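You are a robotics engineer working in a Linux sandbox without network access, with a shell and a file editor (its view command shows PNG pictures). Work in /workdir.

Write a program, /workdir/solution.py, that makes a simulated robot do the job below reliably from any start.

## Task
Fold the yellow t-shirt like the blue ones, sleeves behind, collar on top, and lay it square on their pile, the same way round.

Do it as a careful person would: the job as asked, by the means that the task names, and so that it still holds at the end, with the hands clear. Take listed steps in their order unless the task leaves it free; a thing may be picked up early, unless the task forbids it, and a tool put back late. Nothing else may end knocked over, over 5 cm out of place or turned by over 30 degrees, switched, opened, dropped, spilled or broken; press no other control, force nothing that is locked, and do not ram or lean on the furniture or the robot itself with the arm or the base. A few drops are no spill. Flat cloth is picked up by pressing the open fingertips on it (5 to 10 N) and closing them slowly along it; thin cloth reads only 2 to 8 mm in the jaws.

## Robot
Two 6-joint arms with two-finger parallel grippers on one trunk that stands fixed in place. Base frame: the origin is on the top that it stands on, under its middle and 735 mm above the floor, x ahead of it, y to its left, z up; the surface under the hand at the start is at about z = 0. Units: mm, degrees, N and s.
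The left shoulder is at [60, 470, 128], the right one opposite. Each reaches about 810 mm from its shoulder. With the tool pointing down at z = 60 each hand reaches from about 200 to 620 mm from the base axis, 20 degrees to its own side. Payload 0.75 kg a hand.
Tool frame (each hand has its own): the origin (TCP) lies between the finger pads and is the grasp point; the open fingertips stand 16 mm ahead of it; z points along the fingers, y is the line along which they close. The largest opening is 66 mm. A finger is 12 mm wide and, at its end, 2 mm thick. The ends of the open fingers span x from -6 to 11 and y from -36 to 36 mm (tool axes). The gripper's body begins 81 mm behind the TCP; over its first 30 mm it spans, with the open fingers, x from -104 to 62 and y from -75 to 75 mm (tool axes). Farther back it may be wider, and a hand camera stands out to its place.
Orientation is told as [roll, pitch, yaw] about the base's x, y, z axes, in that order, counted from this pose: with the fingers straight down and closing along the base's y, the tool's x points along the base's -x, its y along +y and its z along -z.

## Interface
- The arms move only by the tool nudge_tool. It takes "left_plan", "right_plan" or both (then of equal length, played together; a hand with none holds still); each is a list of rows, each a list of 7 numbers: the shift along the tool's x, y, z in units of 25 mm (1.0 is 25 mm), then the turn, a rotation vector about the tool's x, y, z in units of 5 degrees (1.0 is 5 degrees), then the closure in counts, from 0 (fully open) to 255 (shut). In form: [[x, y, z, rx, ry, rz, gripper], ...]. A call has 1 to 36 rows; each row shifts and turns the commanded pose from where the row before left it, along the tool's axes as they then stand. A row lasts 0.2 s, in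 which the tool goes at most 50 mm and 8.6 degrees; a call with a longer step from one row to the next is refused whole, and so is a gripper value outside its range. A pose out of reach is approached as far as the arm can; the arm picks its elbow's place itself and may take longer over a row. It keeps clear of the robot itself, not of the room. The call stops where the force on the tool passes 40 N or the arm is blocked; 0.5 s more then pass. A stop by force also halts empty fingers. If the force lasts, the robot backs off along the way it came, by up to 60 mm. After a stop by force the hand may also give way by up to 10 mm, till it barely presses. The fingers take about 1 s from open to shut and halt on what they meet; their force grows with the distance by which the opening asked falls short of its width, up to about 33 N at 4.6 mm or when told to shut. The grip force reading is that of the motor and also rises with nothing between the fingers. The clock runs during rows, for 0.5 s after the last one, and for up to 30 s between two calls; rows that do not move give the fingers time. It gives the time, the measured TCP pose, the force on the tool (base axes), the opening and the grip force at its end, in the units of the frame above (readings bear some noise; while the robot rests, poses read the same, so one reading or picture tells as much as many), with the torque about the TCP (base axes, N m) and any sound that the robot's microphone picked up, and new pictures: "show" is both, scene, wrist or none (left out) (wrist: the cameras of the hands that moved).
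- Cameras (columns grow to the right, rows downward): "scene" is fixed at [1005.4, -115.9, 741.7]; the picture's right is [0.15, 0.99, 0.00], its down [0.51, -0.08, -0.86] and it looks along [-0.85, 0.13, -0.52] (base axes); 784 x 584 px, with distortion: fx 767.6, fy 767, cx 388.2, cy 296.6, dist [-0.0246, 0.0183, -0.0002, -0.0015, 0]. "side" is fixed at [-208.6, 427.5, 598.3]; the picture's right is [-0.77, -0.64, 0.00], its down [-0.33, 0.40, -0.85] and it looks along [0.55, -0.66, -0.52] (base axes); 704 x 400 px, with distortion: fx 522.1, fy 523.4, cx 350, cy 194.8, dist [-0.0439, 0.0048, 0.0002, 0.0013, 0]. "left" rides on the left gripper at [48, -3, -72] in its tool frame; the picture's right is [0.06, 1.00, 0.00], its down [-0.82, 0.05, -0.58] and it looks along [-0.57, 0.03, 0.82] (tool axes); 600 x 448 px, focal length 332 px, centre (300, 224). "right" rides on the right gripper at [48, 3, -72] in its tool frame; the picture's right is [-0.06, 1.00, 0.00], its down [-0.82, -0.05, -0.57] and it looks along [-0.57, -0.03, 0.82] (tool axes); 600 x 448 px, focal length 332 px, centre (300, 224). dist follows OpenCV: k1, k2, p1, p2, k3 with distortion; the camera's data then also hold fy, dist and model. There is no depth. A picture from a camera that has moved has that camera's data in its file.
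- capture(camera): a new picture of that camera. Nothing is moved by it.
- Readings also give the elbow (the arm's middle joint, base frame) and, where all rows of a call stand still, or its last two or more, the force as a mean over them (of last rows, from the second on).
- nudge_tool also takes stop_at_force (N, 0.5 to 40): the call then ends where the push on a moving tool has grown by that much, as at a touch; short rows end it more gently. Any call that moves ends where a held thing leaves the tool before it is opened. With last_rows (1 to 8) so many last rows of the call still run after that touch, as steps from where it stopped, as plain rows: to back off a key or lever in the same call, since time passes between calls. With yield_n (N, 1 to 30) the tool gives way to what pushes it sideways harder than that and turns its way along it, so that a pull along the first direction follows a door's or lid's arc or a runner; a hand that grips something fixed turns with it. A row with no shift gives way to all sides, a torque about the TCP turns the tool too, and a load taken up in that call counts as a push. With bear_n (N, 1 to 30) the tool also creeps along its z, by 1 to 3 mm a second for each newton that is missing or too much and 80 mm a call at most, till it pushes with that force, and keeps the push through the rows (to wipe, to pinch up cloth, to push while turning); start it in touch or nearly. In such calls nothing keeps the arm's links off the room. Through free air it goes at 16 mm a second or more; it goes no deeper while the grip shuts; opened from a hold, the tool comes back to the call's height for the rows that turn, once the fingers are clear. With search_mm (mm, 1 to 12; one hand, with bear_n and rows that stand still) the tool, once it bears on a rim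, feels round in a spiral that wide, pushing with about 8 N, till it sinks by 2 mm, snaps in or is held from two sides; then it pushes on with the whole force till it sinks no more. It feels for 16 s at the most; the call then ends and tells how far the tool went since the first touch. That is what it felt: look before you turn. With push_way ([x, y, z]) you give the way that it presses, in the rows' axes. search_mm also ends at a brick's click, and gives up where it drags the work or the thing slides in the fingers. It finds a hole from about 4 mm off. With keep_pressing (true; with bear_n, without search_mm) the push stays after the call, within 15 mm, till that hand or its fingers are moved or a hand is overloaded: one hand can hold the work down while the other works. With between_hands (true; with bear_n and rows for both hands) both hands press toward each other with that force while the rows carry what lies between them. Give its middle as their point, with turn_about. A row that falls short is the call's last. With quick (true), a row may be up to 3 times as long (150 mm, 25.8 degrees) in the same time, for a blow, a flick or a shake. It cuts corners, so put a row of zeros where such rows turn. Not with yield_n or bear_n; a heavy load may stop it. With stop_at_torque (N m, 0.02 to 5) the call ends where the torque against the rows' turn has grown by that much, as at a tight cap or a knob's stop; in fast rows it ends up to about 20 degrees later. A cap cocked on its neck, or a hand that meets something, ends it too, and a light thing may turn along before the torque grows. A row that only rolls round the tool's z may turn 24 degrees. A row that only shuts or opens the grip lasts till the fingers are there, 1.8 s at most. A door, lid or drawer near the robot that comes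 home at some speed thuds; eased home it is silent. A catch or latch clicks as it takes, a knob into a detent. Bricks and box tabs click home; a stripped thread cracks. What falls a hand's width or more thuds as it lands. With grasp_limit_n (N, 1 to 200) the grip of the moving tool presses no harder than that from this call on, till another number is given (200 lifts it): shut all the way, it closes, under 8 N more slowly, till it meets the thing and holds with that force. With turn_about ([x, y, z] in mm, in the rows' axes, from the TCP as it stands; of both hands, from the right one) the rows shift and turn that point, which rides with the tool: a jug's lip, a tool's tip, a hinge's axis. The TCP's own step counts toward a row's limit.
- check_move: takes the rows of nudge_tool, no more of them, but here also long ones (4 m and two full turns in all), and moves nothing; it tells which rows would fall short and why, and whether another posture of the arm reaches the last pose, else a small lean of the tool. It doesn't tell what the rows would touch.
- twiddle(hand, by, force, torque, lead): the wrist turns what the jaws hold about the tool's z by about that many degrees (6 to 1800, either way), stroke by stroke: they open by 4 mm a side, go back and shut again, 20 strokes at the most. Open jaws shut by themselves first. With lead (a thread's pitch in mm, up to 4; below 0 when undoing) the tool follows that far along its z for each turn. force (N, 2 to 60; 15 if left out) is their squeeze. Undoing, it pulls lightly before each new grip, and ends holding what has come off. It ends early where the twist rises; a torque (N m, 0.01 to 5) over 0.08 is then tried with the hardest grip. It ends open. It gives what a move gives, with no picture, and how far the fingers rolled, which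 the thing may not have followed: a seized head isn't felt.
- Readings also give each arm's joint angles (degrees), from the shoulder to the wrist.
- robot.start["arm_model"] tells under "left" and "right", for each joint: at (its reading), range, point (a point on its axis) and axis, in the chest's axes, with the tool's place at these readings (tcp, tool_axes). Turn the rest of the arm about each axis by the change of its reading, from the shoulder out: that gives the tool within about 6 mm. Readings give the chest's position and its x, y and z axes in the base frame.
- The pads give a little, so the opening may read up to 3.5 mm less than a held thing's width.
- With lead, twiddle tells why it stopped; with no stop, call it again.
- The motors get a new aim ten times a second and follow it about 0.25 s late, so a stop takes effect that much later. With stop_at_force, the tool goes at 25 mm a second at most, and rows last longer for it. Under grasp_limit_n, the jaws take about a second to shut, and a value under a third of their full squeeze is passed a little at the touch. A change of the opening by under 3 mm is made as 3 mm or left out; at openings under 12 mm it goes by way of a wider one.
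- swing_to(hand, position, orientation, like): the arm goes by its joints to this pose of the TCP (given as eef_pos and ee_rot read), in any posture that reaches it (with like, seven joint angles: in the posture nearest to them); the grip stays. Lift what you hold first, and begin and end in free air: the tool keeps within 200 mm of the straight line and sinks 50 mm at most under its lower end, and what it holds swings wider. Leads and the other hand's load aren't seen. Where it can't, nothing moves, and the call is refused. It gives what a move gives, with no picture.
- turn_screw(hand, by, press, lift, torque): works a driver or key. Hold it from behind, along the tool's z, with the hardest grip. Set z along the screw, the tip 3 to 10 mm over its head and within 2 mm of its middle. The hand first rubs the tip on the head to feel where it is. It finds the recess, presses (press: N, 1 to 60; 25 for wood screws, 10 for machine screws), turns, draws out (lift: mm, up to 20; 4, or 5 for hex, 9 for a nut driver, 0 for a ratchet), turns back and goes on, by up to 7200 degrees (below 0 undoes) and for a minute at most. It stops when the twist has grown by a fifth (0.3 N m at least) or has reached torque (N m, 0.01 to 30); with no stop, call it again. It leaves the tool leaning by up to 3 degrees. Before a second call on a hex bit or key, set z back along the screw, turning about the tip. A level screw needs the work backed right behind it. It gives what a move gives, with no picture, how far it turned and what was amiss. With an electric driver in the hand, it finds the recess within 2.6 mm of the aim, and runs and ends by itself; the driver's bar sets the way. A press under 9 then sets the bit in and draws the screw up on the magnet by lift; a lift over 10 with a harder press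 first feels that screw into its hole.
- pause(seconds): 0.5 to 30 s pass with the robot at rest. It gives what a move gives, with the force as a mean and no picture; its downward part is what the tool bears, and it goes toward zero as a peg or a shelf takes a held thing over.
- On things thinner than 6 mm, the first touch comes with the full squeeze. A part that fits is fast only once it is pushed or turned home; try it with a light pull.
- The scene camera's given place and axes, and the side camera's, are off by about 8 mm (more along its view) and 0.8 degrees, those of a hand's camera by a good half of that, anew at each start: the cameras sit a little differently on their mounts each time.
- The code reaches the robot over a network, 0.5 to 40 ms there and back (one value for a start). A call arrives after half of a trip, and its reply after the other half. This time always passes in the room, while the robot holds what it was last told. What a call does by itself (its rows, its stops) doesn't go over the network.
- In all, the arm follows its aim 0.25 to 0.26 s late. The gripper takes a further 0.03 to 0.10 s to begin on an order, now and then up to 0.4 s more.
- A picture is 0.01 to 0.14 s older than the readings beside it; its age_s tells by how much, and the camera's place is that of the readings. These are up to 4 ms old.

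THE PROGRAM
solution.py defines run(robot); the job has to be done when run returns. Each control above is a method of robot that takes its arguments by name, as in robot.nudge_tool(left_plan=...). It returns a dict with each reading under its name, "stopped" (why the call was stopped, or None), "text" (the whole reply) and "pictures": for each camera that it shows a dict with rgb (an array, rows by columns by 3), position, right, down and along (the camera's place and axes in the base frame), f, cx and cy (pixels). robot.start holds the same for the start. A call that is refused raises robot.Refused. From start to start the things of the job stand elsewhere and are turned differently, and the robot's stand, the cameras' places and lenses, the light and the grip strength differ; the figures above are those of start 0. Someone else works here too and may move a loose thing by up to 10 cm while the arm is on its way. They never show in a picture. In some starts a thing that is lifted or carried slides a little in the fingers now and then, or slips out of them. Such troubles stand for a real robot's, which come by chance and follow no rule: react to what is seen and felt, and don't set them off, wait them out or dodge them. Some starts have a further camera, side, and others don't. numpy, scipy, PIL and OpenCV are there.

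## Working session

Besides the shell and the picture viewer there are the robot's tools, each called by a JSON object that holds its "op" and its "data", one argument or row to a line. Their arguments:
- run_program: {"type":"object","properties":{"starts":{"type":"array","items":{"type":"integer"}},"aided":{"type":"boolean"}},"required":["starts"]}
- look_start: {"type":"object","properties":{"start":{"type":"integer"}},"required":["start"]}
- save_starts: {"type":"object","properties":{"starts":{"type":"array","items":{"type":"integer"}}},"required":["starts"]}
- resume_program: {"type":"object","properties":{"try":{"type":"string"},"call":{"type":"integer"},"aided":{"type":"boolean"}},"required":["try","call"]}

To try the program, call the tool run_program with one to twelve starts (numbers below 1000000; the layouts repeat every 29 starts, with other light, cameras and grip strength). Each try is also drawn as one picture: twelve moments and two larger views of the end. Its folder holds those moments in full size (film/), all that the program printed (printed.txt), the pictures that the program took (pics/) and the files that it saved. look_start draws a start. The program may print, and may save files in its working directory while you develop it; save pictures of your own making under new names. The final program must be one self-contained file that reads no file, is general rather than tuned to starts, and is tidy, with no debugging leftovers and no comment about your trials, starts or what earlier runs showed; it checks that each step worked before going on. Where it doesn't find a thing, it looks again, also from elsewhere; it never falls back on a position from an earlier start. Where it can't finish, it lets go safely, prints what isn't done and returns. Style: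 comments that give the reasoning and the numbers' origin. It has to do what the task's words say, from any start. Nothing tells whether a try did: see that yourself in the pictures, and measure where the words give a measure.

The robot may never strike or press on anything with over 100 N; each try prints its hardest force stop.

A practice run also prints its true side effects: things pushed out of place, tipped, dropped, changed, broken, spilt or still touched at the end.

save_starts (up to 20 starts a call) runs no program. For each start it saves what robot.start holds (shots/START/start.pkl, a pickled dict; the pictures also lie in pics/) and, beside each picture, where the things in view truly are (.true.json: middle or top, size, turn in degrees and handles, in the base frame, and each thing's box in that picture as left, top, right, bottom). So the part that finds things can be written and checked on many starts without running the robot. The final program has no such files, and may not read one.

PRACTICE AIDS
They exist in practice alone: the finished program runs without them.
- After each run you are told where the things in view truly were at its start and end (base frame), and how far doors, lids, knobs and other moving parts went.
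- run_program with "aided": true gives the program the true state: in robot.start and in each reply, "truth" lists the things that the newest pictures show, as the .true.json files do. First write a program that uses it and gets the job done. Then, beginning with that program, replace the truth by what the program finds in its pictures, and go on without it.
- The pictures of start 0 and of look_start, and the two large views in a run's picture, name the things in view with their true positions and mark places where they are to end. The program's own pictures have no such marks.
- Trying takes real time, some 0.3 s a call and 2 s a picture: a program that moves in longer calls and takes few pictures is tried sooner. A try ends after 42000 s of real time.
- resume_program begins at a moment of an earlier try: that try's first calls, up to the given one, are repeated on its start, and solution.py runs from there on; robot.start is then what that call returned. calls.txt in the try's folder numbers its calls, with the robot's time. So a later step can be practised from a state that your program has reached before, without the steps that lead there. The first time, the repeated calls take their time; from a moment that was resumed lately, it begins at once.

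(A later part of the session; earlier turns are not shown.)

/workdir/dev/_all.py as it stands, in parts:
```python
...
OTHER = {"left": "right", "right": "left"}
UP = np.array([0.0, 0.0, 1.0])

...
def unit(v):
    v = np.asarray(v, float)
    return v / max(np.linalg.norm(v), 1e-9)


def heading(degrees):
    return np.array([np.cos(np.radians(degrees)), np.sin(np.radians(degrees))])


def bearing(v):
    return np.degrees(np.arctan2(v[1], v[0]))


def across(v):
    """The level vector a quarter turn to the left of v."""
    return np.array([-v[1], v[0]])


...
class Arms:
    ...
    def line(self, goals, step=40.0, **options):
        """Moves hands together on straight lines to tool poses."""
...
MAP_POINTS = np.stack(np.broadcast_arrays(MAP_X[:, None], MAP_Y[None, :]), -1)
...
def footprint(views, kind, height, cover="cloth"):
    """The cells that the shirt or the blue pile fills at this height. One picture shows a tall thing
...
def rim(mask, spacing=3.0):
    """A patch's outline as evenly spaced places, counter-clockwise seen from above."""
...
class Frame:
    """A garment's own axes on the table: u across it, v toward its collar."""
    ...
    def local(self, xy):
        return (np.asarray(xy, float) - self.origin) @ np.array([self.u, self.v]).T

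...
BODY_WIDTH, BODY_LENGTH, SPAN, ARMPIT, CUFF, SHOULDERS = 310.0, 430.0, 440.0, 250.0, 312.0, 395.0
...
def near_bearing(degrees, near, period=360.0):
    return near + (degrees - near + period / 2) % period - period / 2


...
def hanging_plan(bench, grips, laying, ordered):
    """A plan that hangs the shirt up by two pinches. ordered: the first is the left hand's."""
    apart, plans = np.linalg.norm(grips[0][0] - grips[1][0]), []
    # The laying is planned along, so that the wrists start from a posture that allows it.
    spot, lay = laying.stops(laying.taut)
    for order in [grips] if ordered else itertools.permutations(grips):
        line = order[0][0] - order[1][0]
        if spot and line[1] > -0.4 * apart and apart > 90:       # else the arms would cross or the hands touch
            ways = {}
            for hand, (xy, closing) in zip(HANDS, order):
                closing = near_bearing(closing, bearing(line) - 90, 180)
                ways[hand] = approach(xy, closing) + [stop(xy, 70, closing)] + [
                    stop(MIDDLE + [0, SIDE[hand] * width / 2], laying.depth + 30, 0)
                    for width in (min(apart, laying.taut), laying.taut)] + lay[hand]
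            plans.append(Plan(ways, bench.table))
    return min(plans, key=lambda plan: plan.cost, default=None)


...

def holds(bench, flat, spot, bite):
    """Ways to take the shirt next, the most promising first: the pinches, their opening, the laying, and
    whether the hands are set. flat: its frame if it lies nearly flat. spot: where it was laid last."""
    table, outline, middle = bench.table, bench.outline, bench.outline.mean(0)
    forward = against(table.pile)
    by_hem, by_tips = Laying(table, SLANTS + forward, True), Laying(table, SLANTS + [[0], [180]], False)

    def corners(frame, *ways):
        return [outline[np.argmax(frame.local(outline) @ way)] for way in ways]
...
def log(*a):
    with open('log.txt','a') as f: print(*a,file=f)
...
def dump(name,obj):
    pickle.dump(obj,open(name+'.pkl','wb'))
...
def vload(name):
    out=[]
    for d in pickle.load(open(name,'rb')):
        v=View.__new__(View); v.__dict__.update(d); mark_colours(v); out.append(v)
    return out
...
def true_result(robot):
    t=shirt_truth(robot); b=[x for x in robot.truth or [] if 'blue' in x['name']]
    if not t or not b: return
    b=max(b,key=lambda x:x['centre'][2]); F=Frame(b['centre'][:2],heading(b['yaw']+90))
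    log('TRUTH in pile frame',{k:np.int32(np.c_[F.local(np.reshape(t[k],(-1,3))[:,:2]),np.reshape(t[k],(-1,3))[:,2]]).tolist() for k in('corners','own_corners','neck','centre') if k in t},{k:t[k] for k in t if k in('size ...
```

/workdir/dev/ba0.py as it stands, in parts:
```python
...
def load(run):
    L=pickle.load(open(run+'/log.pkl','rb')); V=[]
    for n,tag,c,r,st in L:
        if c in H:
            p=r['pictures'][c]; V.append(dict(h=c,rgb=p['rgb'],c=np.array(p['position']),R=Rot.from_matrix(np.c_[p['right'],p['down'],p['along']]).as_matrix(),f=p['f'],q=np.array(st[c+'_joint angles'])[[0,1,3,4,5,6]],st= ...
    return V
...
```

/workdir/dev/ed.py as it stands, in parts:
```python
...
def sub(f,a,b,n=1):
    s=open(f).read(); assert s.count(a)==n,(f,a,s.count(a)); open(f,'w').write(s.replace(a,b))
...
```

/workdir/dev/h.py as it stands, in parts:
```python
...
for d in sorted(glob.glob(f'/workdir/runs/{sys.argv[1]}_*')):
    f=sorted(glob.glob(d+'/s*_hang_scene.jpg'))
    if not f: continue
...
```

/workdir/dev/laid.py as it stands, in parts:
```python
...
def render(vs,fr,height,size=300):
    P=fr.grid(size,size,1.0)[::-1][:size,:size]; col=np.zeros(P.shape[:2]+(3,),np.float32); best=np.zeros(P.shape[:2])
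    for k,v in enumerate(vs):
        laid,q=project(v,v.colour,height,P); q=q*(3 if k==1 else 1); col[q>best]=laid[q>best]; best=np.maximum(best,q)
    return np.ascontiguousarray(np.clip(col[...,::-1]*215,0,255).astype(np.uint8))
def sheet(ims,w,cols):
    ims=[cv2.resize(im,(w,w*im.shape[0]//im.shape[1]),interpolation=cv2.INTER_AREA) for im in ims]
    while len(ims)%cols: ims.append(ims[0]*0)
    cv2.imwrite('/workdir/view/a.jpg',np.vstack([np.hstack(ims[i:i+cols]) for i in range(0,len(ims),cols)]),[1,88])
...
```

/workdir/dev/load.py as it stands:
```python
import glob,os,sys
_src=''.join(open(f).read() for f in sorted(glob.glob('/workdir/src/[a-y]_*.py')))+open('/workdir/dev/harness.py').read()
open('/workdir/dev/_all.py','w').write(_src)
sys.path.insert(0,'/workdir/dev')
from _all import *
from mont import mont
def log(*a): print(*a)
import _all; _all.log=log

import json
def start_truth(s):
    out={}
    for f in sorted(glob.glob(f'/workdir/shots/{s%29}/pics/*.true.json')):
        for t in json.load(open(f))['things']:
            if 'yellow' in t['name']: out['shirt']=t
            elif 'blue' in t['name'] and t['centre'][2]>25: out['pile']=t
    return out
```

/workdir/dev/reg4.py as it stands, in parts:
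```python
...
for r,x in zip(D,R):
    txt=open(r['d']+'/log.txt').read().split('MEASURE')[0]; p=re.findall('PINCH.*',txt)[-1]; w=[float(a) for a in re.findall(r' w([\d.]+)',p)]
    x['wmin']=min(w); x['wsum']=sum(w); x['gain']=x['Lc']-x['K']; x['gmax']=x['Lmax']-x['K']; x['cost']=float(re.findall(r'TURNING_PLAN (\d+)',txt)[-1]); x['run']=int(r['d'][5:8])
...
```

View /workdir/view/a.jpg

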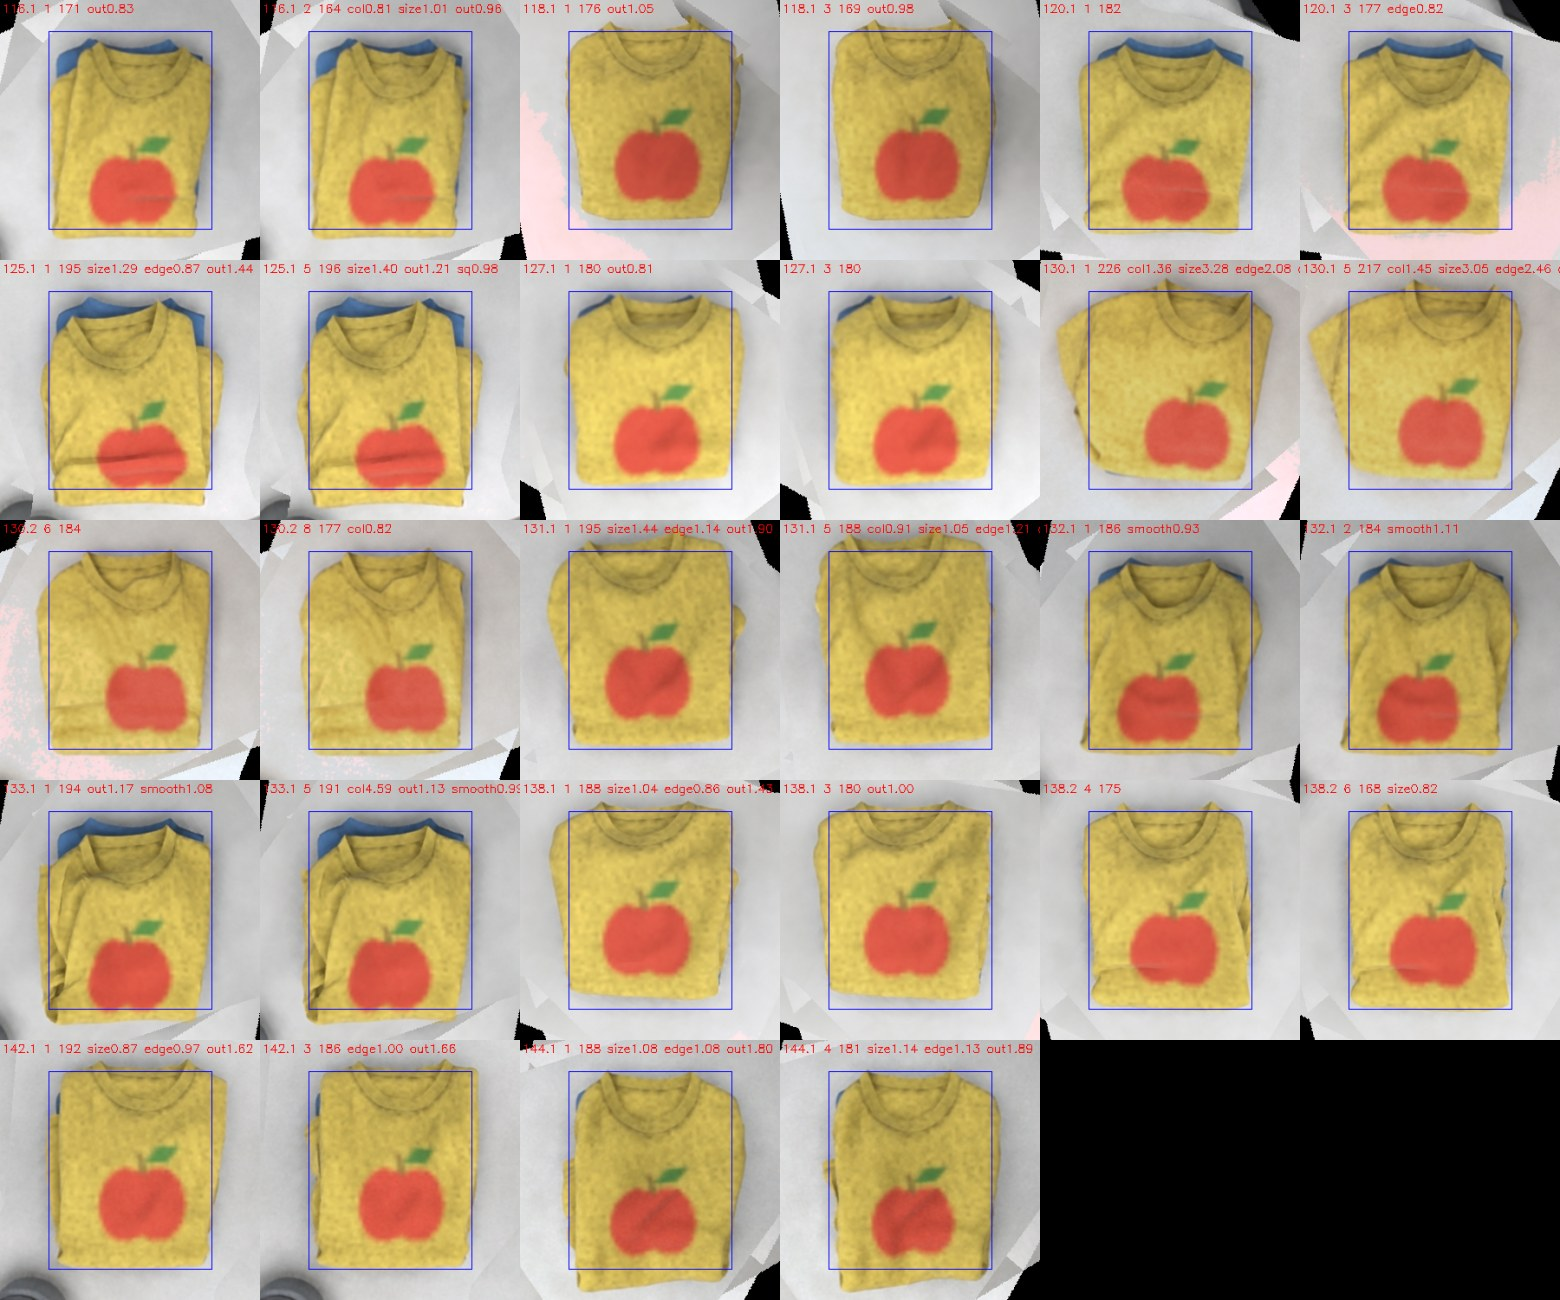

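```bash
cd /workdir && cat dev/l2.py | head -30; python3 dev/l2.py 260 7 027 132:14,15,16,17,18,19,20 138:11,12,13,14,15,16,17 131:12,13,14,15,16,17,18 116:12,13,14,15,16,17,18 133:11,12,13,14,15,16,17
```

```text
import sys; sys.path.insert(0,'/workdir/dev')
from laid import *
# top views with the pinches that followed
ims=[]
for a in sys.argv[4:]:
    s,ns=a.split(':'); d=f'runs/{sys.argv[3]}_start{s}'; L=open(d+'/log.txt').read()
    for n in map(int,ns.split(',')):
        vs=vload(glob.glob(f'{d}/v_{n:02d}_*')[0]); c=MAP_POINTS[footprint(vs,'shirt',4.)].mean(0); F=Frame(c,(1,0)); im=render(vs[:1]+vs[:1]*0+vs[1:],F,4.,600)
        part=L.split(f'LOOK {n} ')[1].split('LOOK ')[0]
        for h,x,y in re.findall(r"'(left|right)': array\(\[\s*(-?[\d.]+),\s*(-?[\d.]+)",part):
            u,v=F.local((float(x),float(y))); cv2.circle(im,(int(300+u),int(300-v)),10,(255,0,0) if h=='left' else (0,0,255),3)
        w=re.search(r'PULL_TAUT (\d+)',part); cv2.putText(im,f'{s}:{n} -> {w and w[1]}',(4,28),0,1,(0,0,255),2); ims.append(im)
sheet(ims,int(sys.argv[1]),int(sys.argv[2]))
```

View /workdir/view/a.jpg

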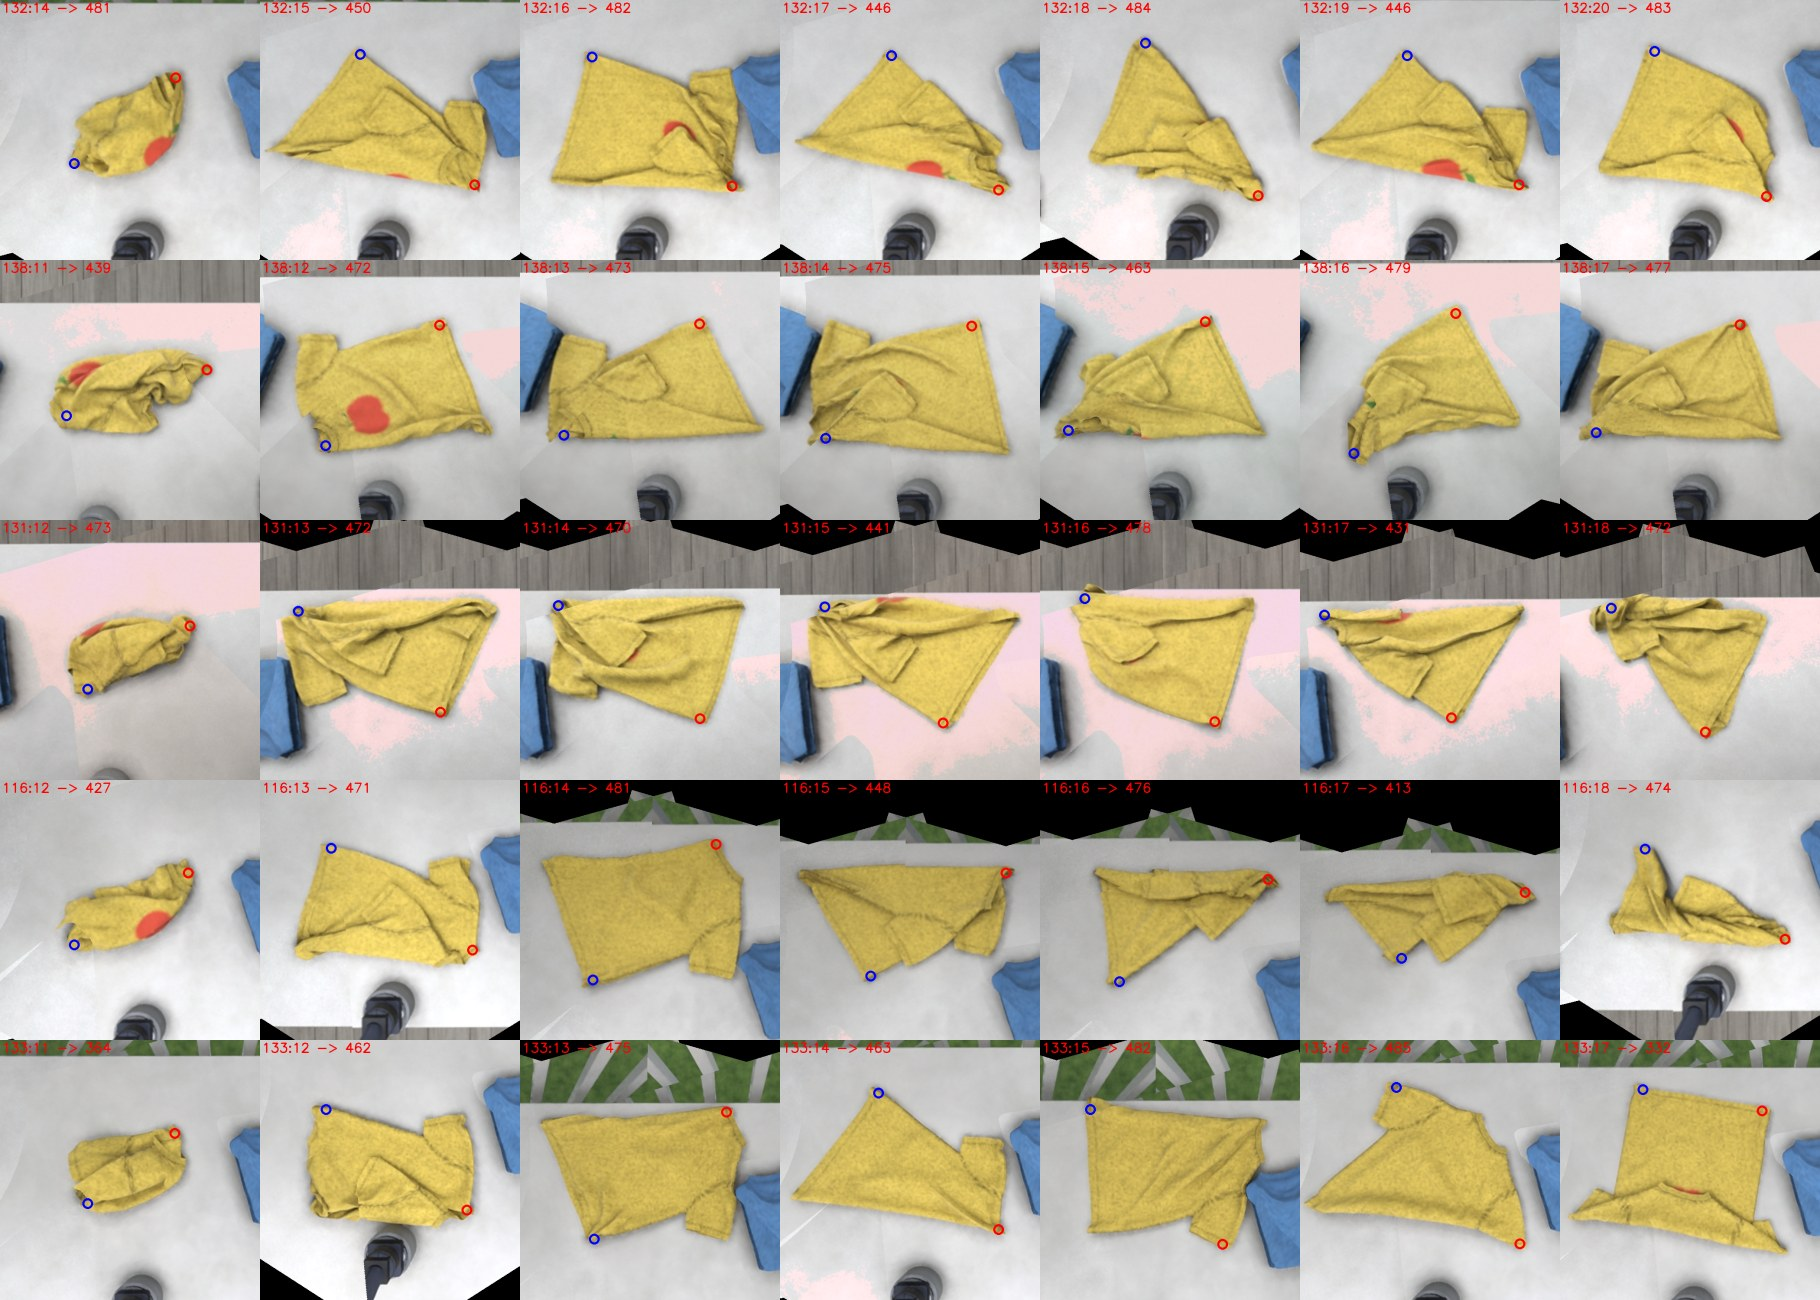

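```bash
cd /workdir && python3 dev/l2.py 260 7 027 116:19,20,21,22,23,24 125:15,16,17,18 133:18,19,20 144:17,18,19,20,21 142:12,13,14 118:13,14,15,25,26,27,28; grep -A8 'LOOK 22 ' runs/027_start116/log.txt | cut -c1-200 | head -5;  sed -n '/LOOK 22 /,/LOOK 24 /p' runs/027_start116/log.txt | grep -v '^  c' | cut -c1-150
```

```text
LOOK 22 open_out call 573 area 1238 print 71 block 300 414 [166. 222. 183. 213.] 0.82 [[[156, 176, 10], [166, -100, 5], [515, -114, 11], [561, 175, 6]], [131, 91, 2], 32.0]
FIT_FLAT [547.  25.] 171 6.2 (0.1s)
HOLD hem None
HOLD side 116
PLAN 116 {'left': array([557., 159.]), 'right': array([512., -94.])}
LOOK 22 open_out call 573 area 1238 print 71 block 300 414 [166. 222. 183. 213.] 0.82 [[[156, 176, 10], [166, -100, 5], [515, -114, 11], [561, 175, 6]
FIT_FLAT [547.  25.] 171 6.2 (0.1s)
HOLD hem None
HOLD side 116
PLAN 116 {'left': array([557., 159.]), 'right': array([512., -94.])}
UNLIKE 0.0
UNLIKE 0.0
PINCH l w1.7 tip[557. 156.   9.] tilt[16. -0.] el49 r w1.7 tip[513. -89.   5.] tilt[-16.  -1.] el59
PULL_TAUT 306 (0.1s)
HANG_AND_LAY [319. -25.] 100 (1.2s)
LOOK 23 open_out call 597 area 903 print 16 block 280 311 [144. 197. 163. 184.] 0.77 [[[439, 242, 8], [143, 186, 3], [183, -55, 14], [496, 9, 6]], [32
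FIT_FLAT [105.  66.] 12 40.4 (0.1s)
HOLD hem 103
PLAN 103 {'left': array([202., -36.]), 'right': array([476.,  17.])}
UNLIKE 0.0
UNLIKE 0.0
PINCH r w4.5 tip[478.  26.   9.] tilt[-35.   1.] el58 l w3.9 tip[202. -39.   8.] tilt[7. 1.] el69
PULL_TAUT 265 (0.0s)
HANG_AND_LAY [520.  15.] 170 (1.6s)
LOOK 24 open_out call 621 area 649 print 0 block 196 305 [148. 167. 175. 176.] 0.59 [[[267, 161, 16], [258, -95, 13], [507, -124, 23], [585, 139, 13]]
```

View /workdir/view/a.jpg

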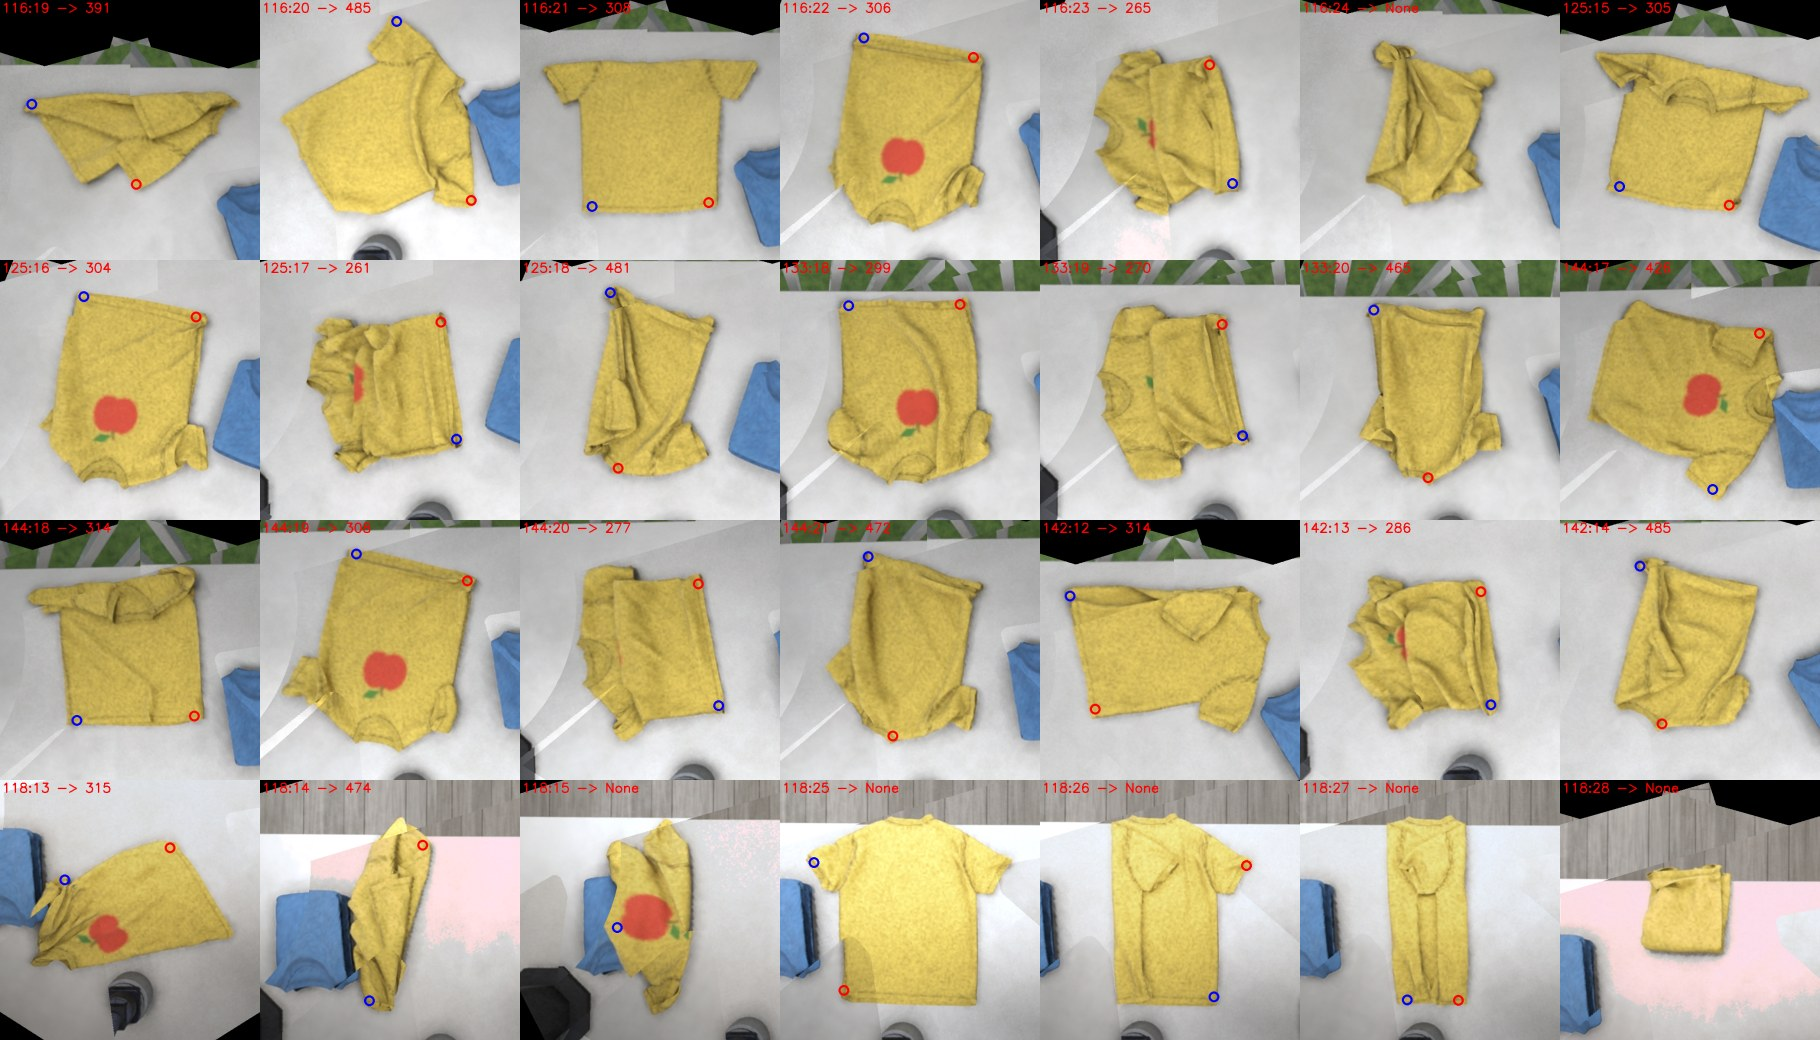

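```bash
cd /workdir && python3 - <<'E'
import sys; sys.path.insert(0,'dev')
from laid import *
import json
ims=[]
for d in sorted(glob.glob('runs/027_*')):
    T=open(d+'/log.txt').read()
    for n,part in enumerate(T.split('\nFELT')[1:]):
        m=re.search(r"HANG (.*)",part)
        if not m: continue
        t=eval(m[1].replace('array','np.array')); print(d[-3:],n+1,part.split('\n')[0].split()[1],re.findall(r' w([\d.]+)',re.search('PINCH.*',part)[0]),'dz',round(t['left'][2]-t['right'][2]), re.search(r"'neck': (\[\[.*?\]\])",part.split('TRUTH in')[1])[1] if 'TRUTH in' in part else '')
        f=sorted(glob.glob(d+'/s*_hang_scene.jpg'))[n]; im=cv2.imread(f); p=(t['left']+t['right'])/2-[0,0,120]-np.array([1005.4,-115.9,741.7])
        a=p@np.array([[.15,.99,0],[.51,-.08,-.86],[-.85,.13,-.52]]).T; x,y=388+767*a[0]/a[2],296+767*a[1]/a[2]
        im=cv2.resize(cv2.getRectSubPix(im,(280,280),(x,y)),(400,400)); cv2.putText(im,f'{d[-3:]}.{n+1}',(4,28),0,1,(0,0,255),2); ims.append(im)
sheet(ims,330,5)
E
```

```text
116 1 14 ['8.1', '8.4'] dz 2 [[13, 86, 44]]
118 1 -4 ['4.2', '4.8'] dz -1 [[1, 114, 43]]
120 1 14 ['7.8', '7.8'] dz 7 [[-2, 80, 43]]
125 1 14 ['7.3', '8.4'] dz -4 [[-18, 82, 43]]
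127 1 -4 ['5.7', '5.2'] dz 5 [[12, 95, 43]]
130 1 -4 ['3.3', '6.6'] dz 3 [[41, 116, 38]]
130 2 14 ['8.2', '8.6'] dz -6 [[-2, 108, 45]]
131 1 -4 ['4.4', '5.8'] dz 4 [[-23, 121, 36]]
132 1 14 ['7.6', '7.9'] dz -1 [[-1, 94, 44]]
133 1 14 ['8.1', '8.1'] dz -2 [[-7, 84, 43]]
138 1 -4 ['5.7', '6.2'] dz 2 [[-5, 111, 43]]
138 2 14 ['8.8', '6.8'] dz 4 [[-5, 105, 43]]
142 1 -4 ['5.5', '5.3'] dz 3 [[12, 116, 40]]
144 1 14 ['7.4', '7.0'] dz -1 [[-2, 103, 43]]
```

View /workdir/view/a.jpg

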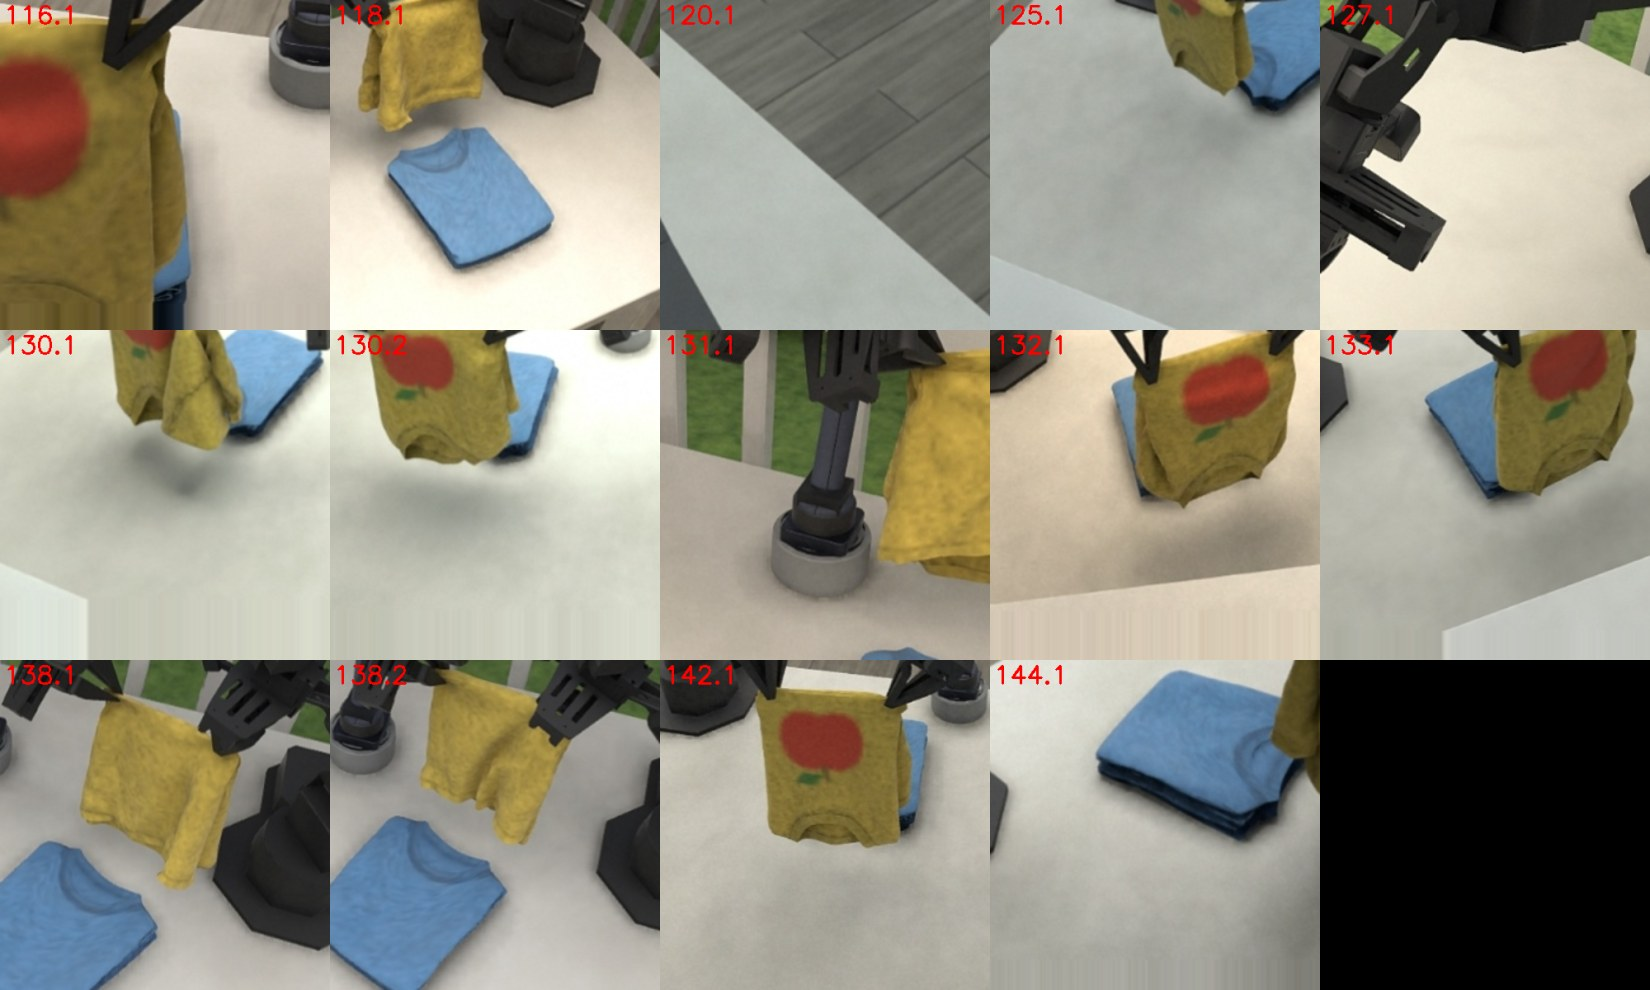

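```bash
cd /workdir && cat > dev/hemds.py <<'E'
import sys; sys.path.insert(0,'/workdir/dev')
from laid import *
out=[]
for d in [d for a in sys.argv[1:] for d in sorted(glob.glob(f'runs/{a}_*'))]:
    L=open(d+'/log.txt').read().split('\nLOOK ')[1:]
    for p,q in zip(L,L[1:]):
        m=re.search(r'HANG_AND_LAY \[\s*(-?[\d.]+)\s+(-?[\d.]+)\] (-?\d+)',p)
        if not m or q.split()[1]!='open_out': continue
        n=int(q.split()[0]); miss=float(re.search(r'FIT_FLAT .* ([\d.]+) \(',q)[1])
        if miss<14: continue
        vs=vload(glob.glob(f'{d}/v_{n:02d}_*')[0]); mask=footprint(vs,'shirt',4.); F=Frame(MAP_POINTS[mask].mean(0),(1,0))
        out.append(dict(name=f"{d.split('start')[1]}:{n}",spot=((float(m[1]),float(m[2])),heading(float(m[3]))),mask=np.packbits(mask),c=F.origin,im=cv2.resize(render(vs,F,4.,600),(200,200),interpolation=cv2.INTER_AREA),kind=re.findall(r'HOLD (\w+) \d',p)[-1]))
pickle.dump(out,open('dev/hem.pkl','wb')); print(len(out))
E
python3 dev/hemds.py 025 027
cat > dev/hemt.py <<'E'
import sys; sys.path.insert(0,'/workdir/dev')
from laid import *
def find_hem(mask):
    o=rim(mask,4.0); n=len(o)
    # for each start point, the point about a hem's length farther along
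    best=[]
    back,ahead=o-np.roll(o,8,0),np.roll(o,-8,0)-o
    turn_=near_bearing(bearing(ahead.T)-bearing(back.T),0)
    corners=np.flatnonzero((turn_==ndimage.maximum_filter1d(turn_,15,mode='wrap'))&(turn_>40))
    for i,j in itertools.permutations(corners,2):
        e=np.roll(o,-i,0)[:(j-i)%n+1]; L=np.linalg.norm(e[-1]-e[0]); dev=np.abs((e-e[0])@across(unit(e[-1]-e[0]))).max()
        best.append((np.hypot((L-303)/2,dev),L,dev,e[[0,-1]]))
    return min(best,key=lambda b:b[0])
R=[]
for r in pickle.load(open('dev/hem.pkl','rb')):
    mask=np.unpackbits(r['mask'])[:MAP_POINTS[...,0].size].reshape(MAP_POINTS.shape[:2])>0
    s,L,dev,e=find_hem(mask); F=Frame(r['c'],(1,0)); im=r['im'].copy(); p=np.int32((F.local(e)*[1,-1]+300)/3)
    cv2.line(im,tuple(p[0]),tuple(p[1]),(255,0,0),2); cv2.putText(im,f"{r['name']} {s:.0f} {L:.0f}/{dev:.0f}",(2,16),0,.6,(0,0,255),2); R.append((s,im))
R.sort(key=lambda r:r[0]); sheet([r[1] for r in R],118,16)
E
python3 dev/hemt.py
```

```text
163
```

View /workdir/view/a.jpg

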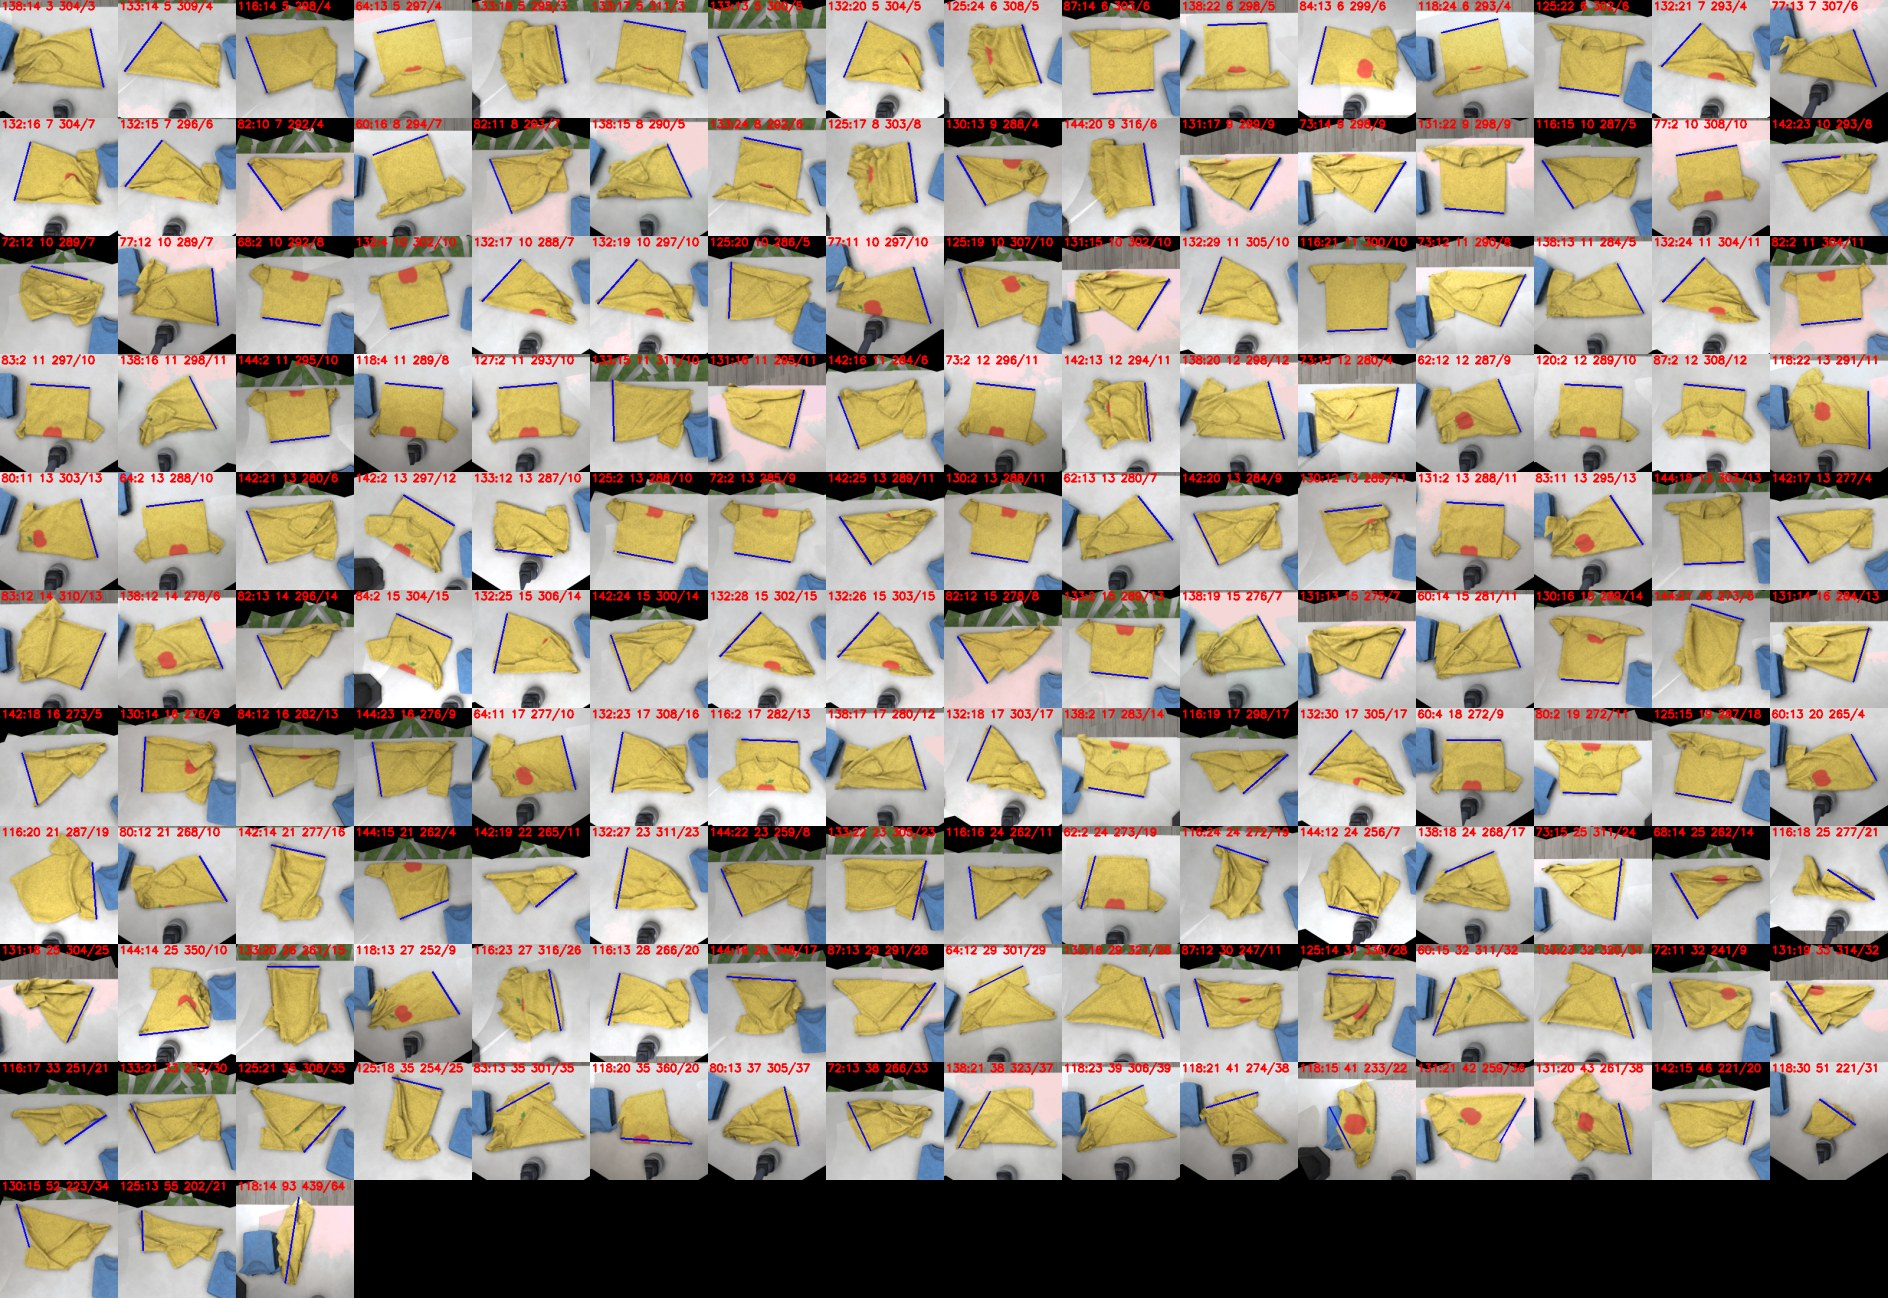

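```bash
cd /workdir && python3 - <<'E'
import sys; sys.path.insert(0,'dev')
from ed import *
sub(E,'closing = near_bearing(closing, bearing(line) - 90, 180)','closing = near_bearing(closing, bearing(-across(line)), 180)')
sub(E,'def holds(bench','''def find_hem(mask, spot):
    """The corners of the edge that is most like the hem, which is straight and as long as the body is wide,
    and by how many mm it misses that. The edge that the hands have just drawn straight does not count."""
    outline = rim(mask, 4.0)
    back, ahead = outline - np.roll(outline, 8, axis=0), np.roll(outline, -8, axis=0) - outline
    bend = near_bearing(bearing(ahead.T) - bearing(back.T), 0)
    corners = np.flatnonzero((bend == ndimage.maximum_filter1d(bend, 15, mode="wrap")) & (bend > 40))
    edges = [(None, np.inf)]
    for first, last in itertools.permutations(corners, 2):
        ends, edge = outline[[first, last]], np.roll(outline, -first, axis=0)[:(last - first) % len(outline) + 1]
        if spot.local(ends)[:, 1].max() > 70:
            bulge = np.abs((edge - ends[0]) @ across(unit(ends[1] - ends[0]))).max()
            edges.append((ends, np.hypot((np.linalg.norm(ends[1] - ends[0]) - 0.95 * BODY_WIDTH) / 2, bulge)))
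    return min(edges, key=lambda edge: edge[1])


def holds(bench''')
E
grep -n -A3 'def across\|def bearing' src/a_arm.py; cat dev/load.py; sed -n 1,25p dev/nom.py
```

```text
28:def bearing(v):
29-    return np.degrees(np.arctan2(v[1], v[0]))
30-
31-
32:def across(v):
33-    """The level vector a quarter turn to the left of v."""
34-    return np.array([-v[1], v[0]])
35-
import glob,os,sys
_src=''.join(open(f).read() for f in sorted(glob.glob('/workdir/src/[a-y]_*.py')))+open('/workdir/dev/harness.py').read()
open('/workdir/dev/_all.py','w').write(_src)
sys.path.insert(0,'/workdir/dev')
from _all import *
from mont import mont
def log(*a): print(*a)
import _all; _all.log=log

import json
def start_truth(s):
    out={}
    for f in sorted(glob.glob(f'/workdir/shots/{s%29}/pics/*.true.json')):
        for t in json.load(open(f))['things']:
            if 'yellow' in t['name']: out['shirt']=t
            elif 'blue' in t['name'] and t['centre'][2]>25: out['pile']=t
    return outsed: can't read dev/nom.py: No such file or directory
```

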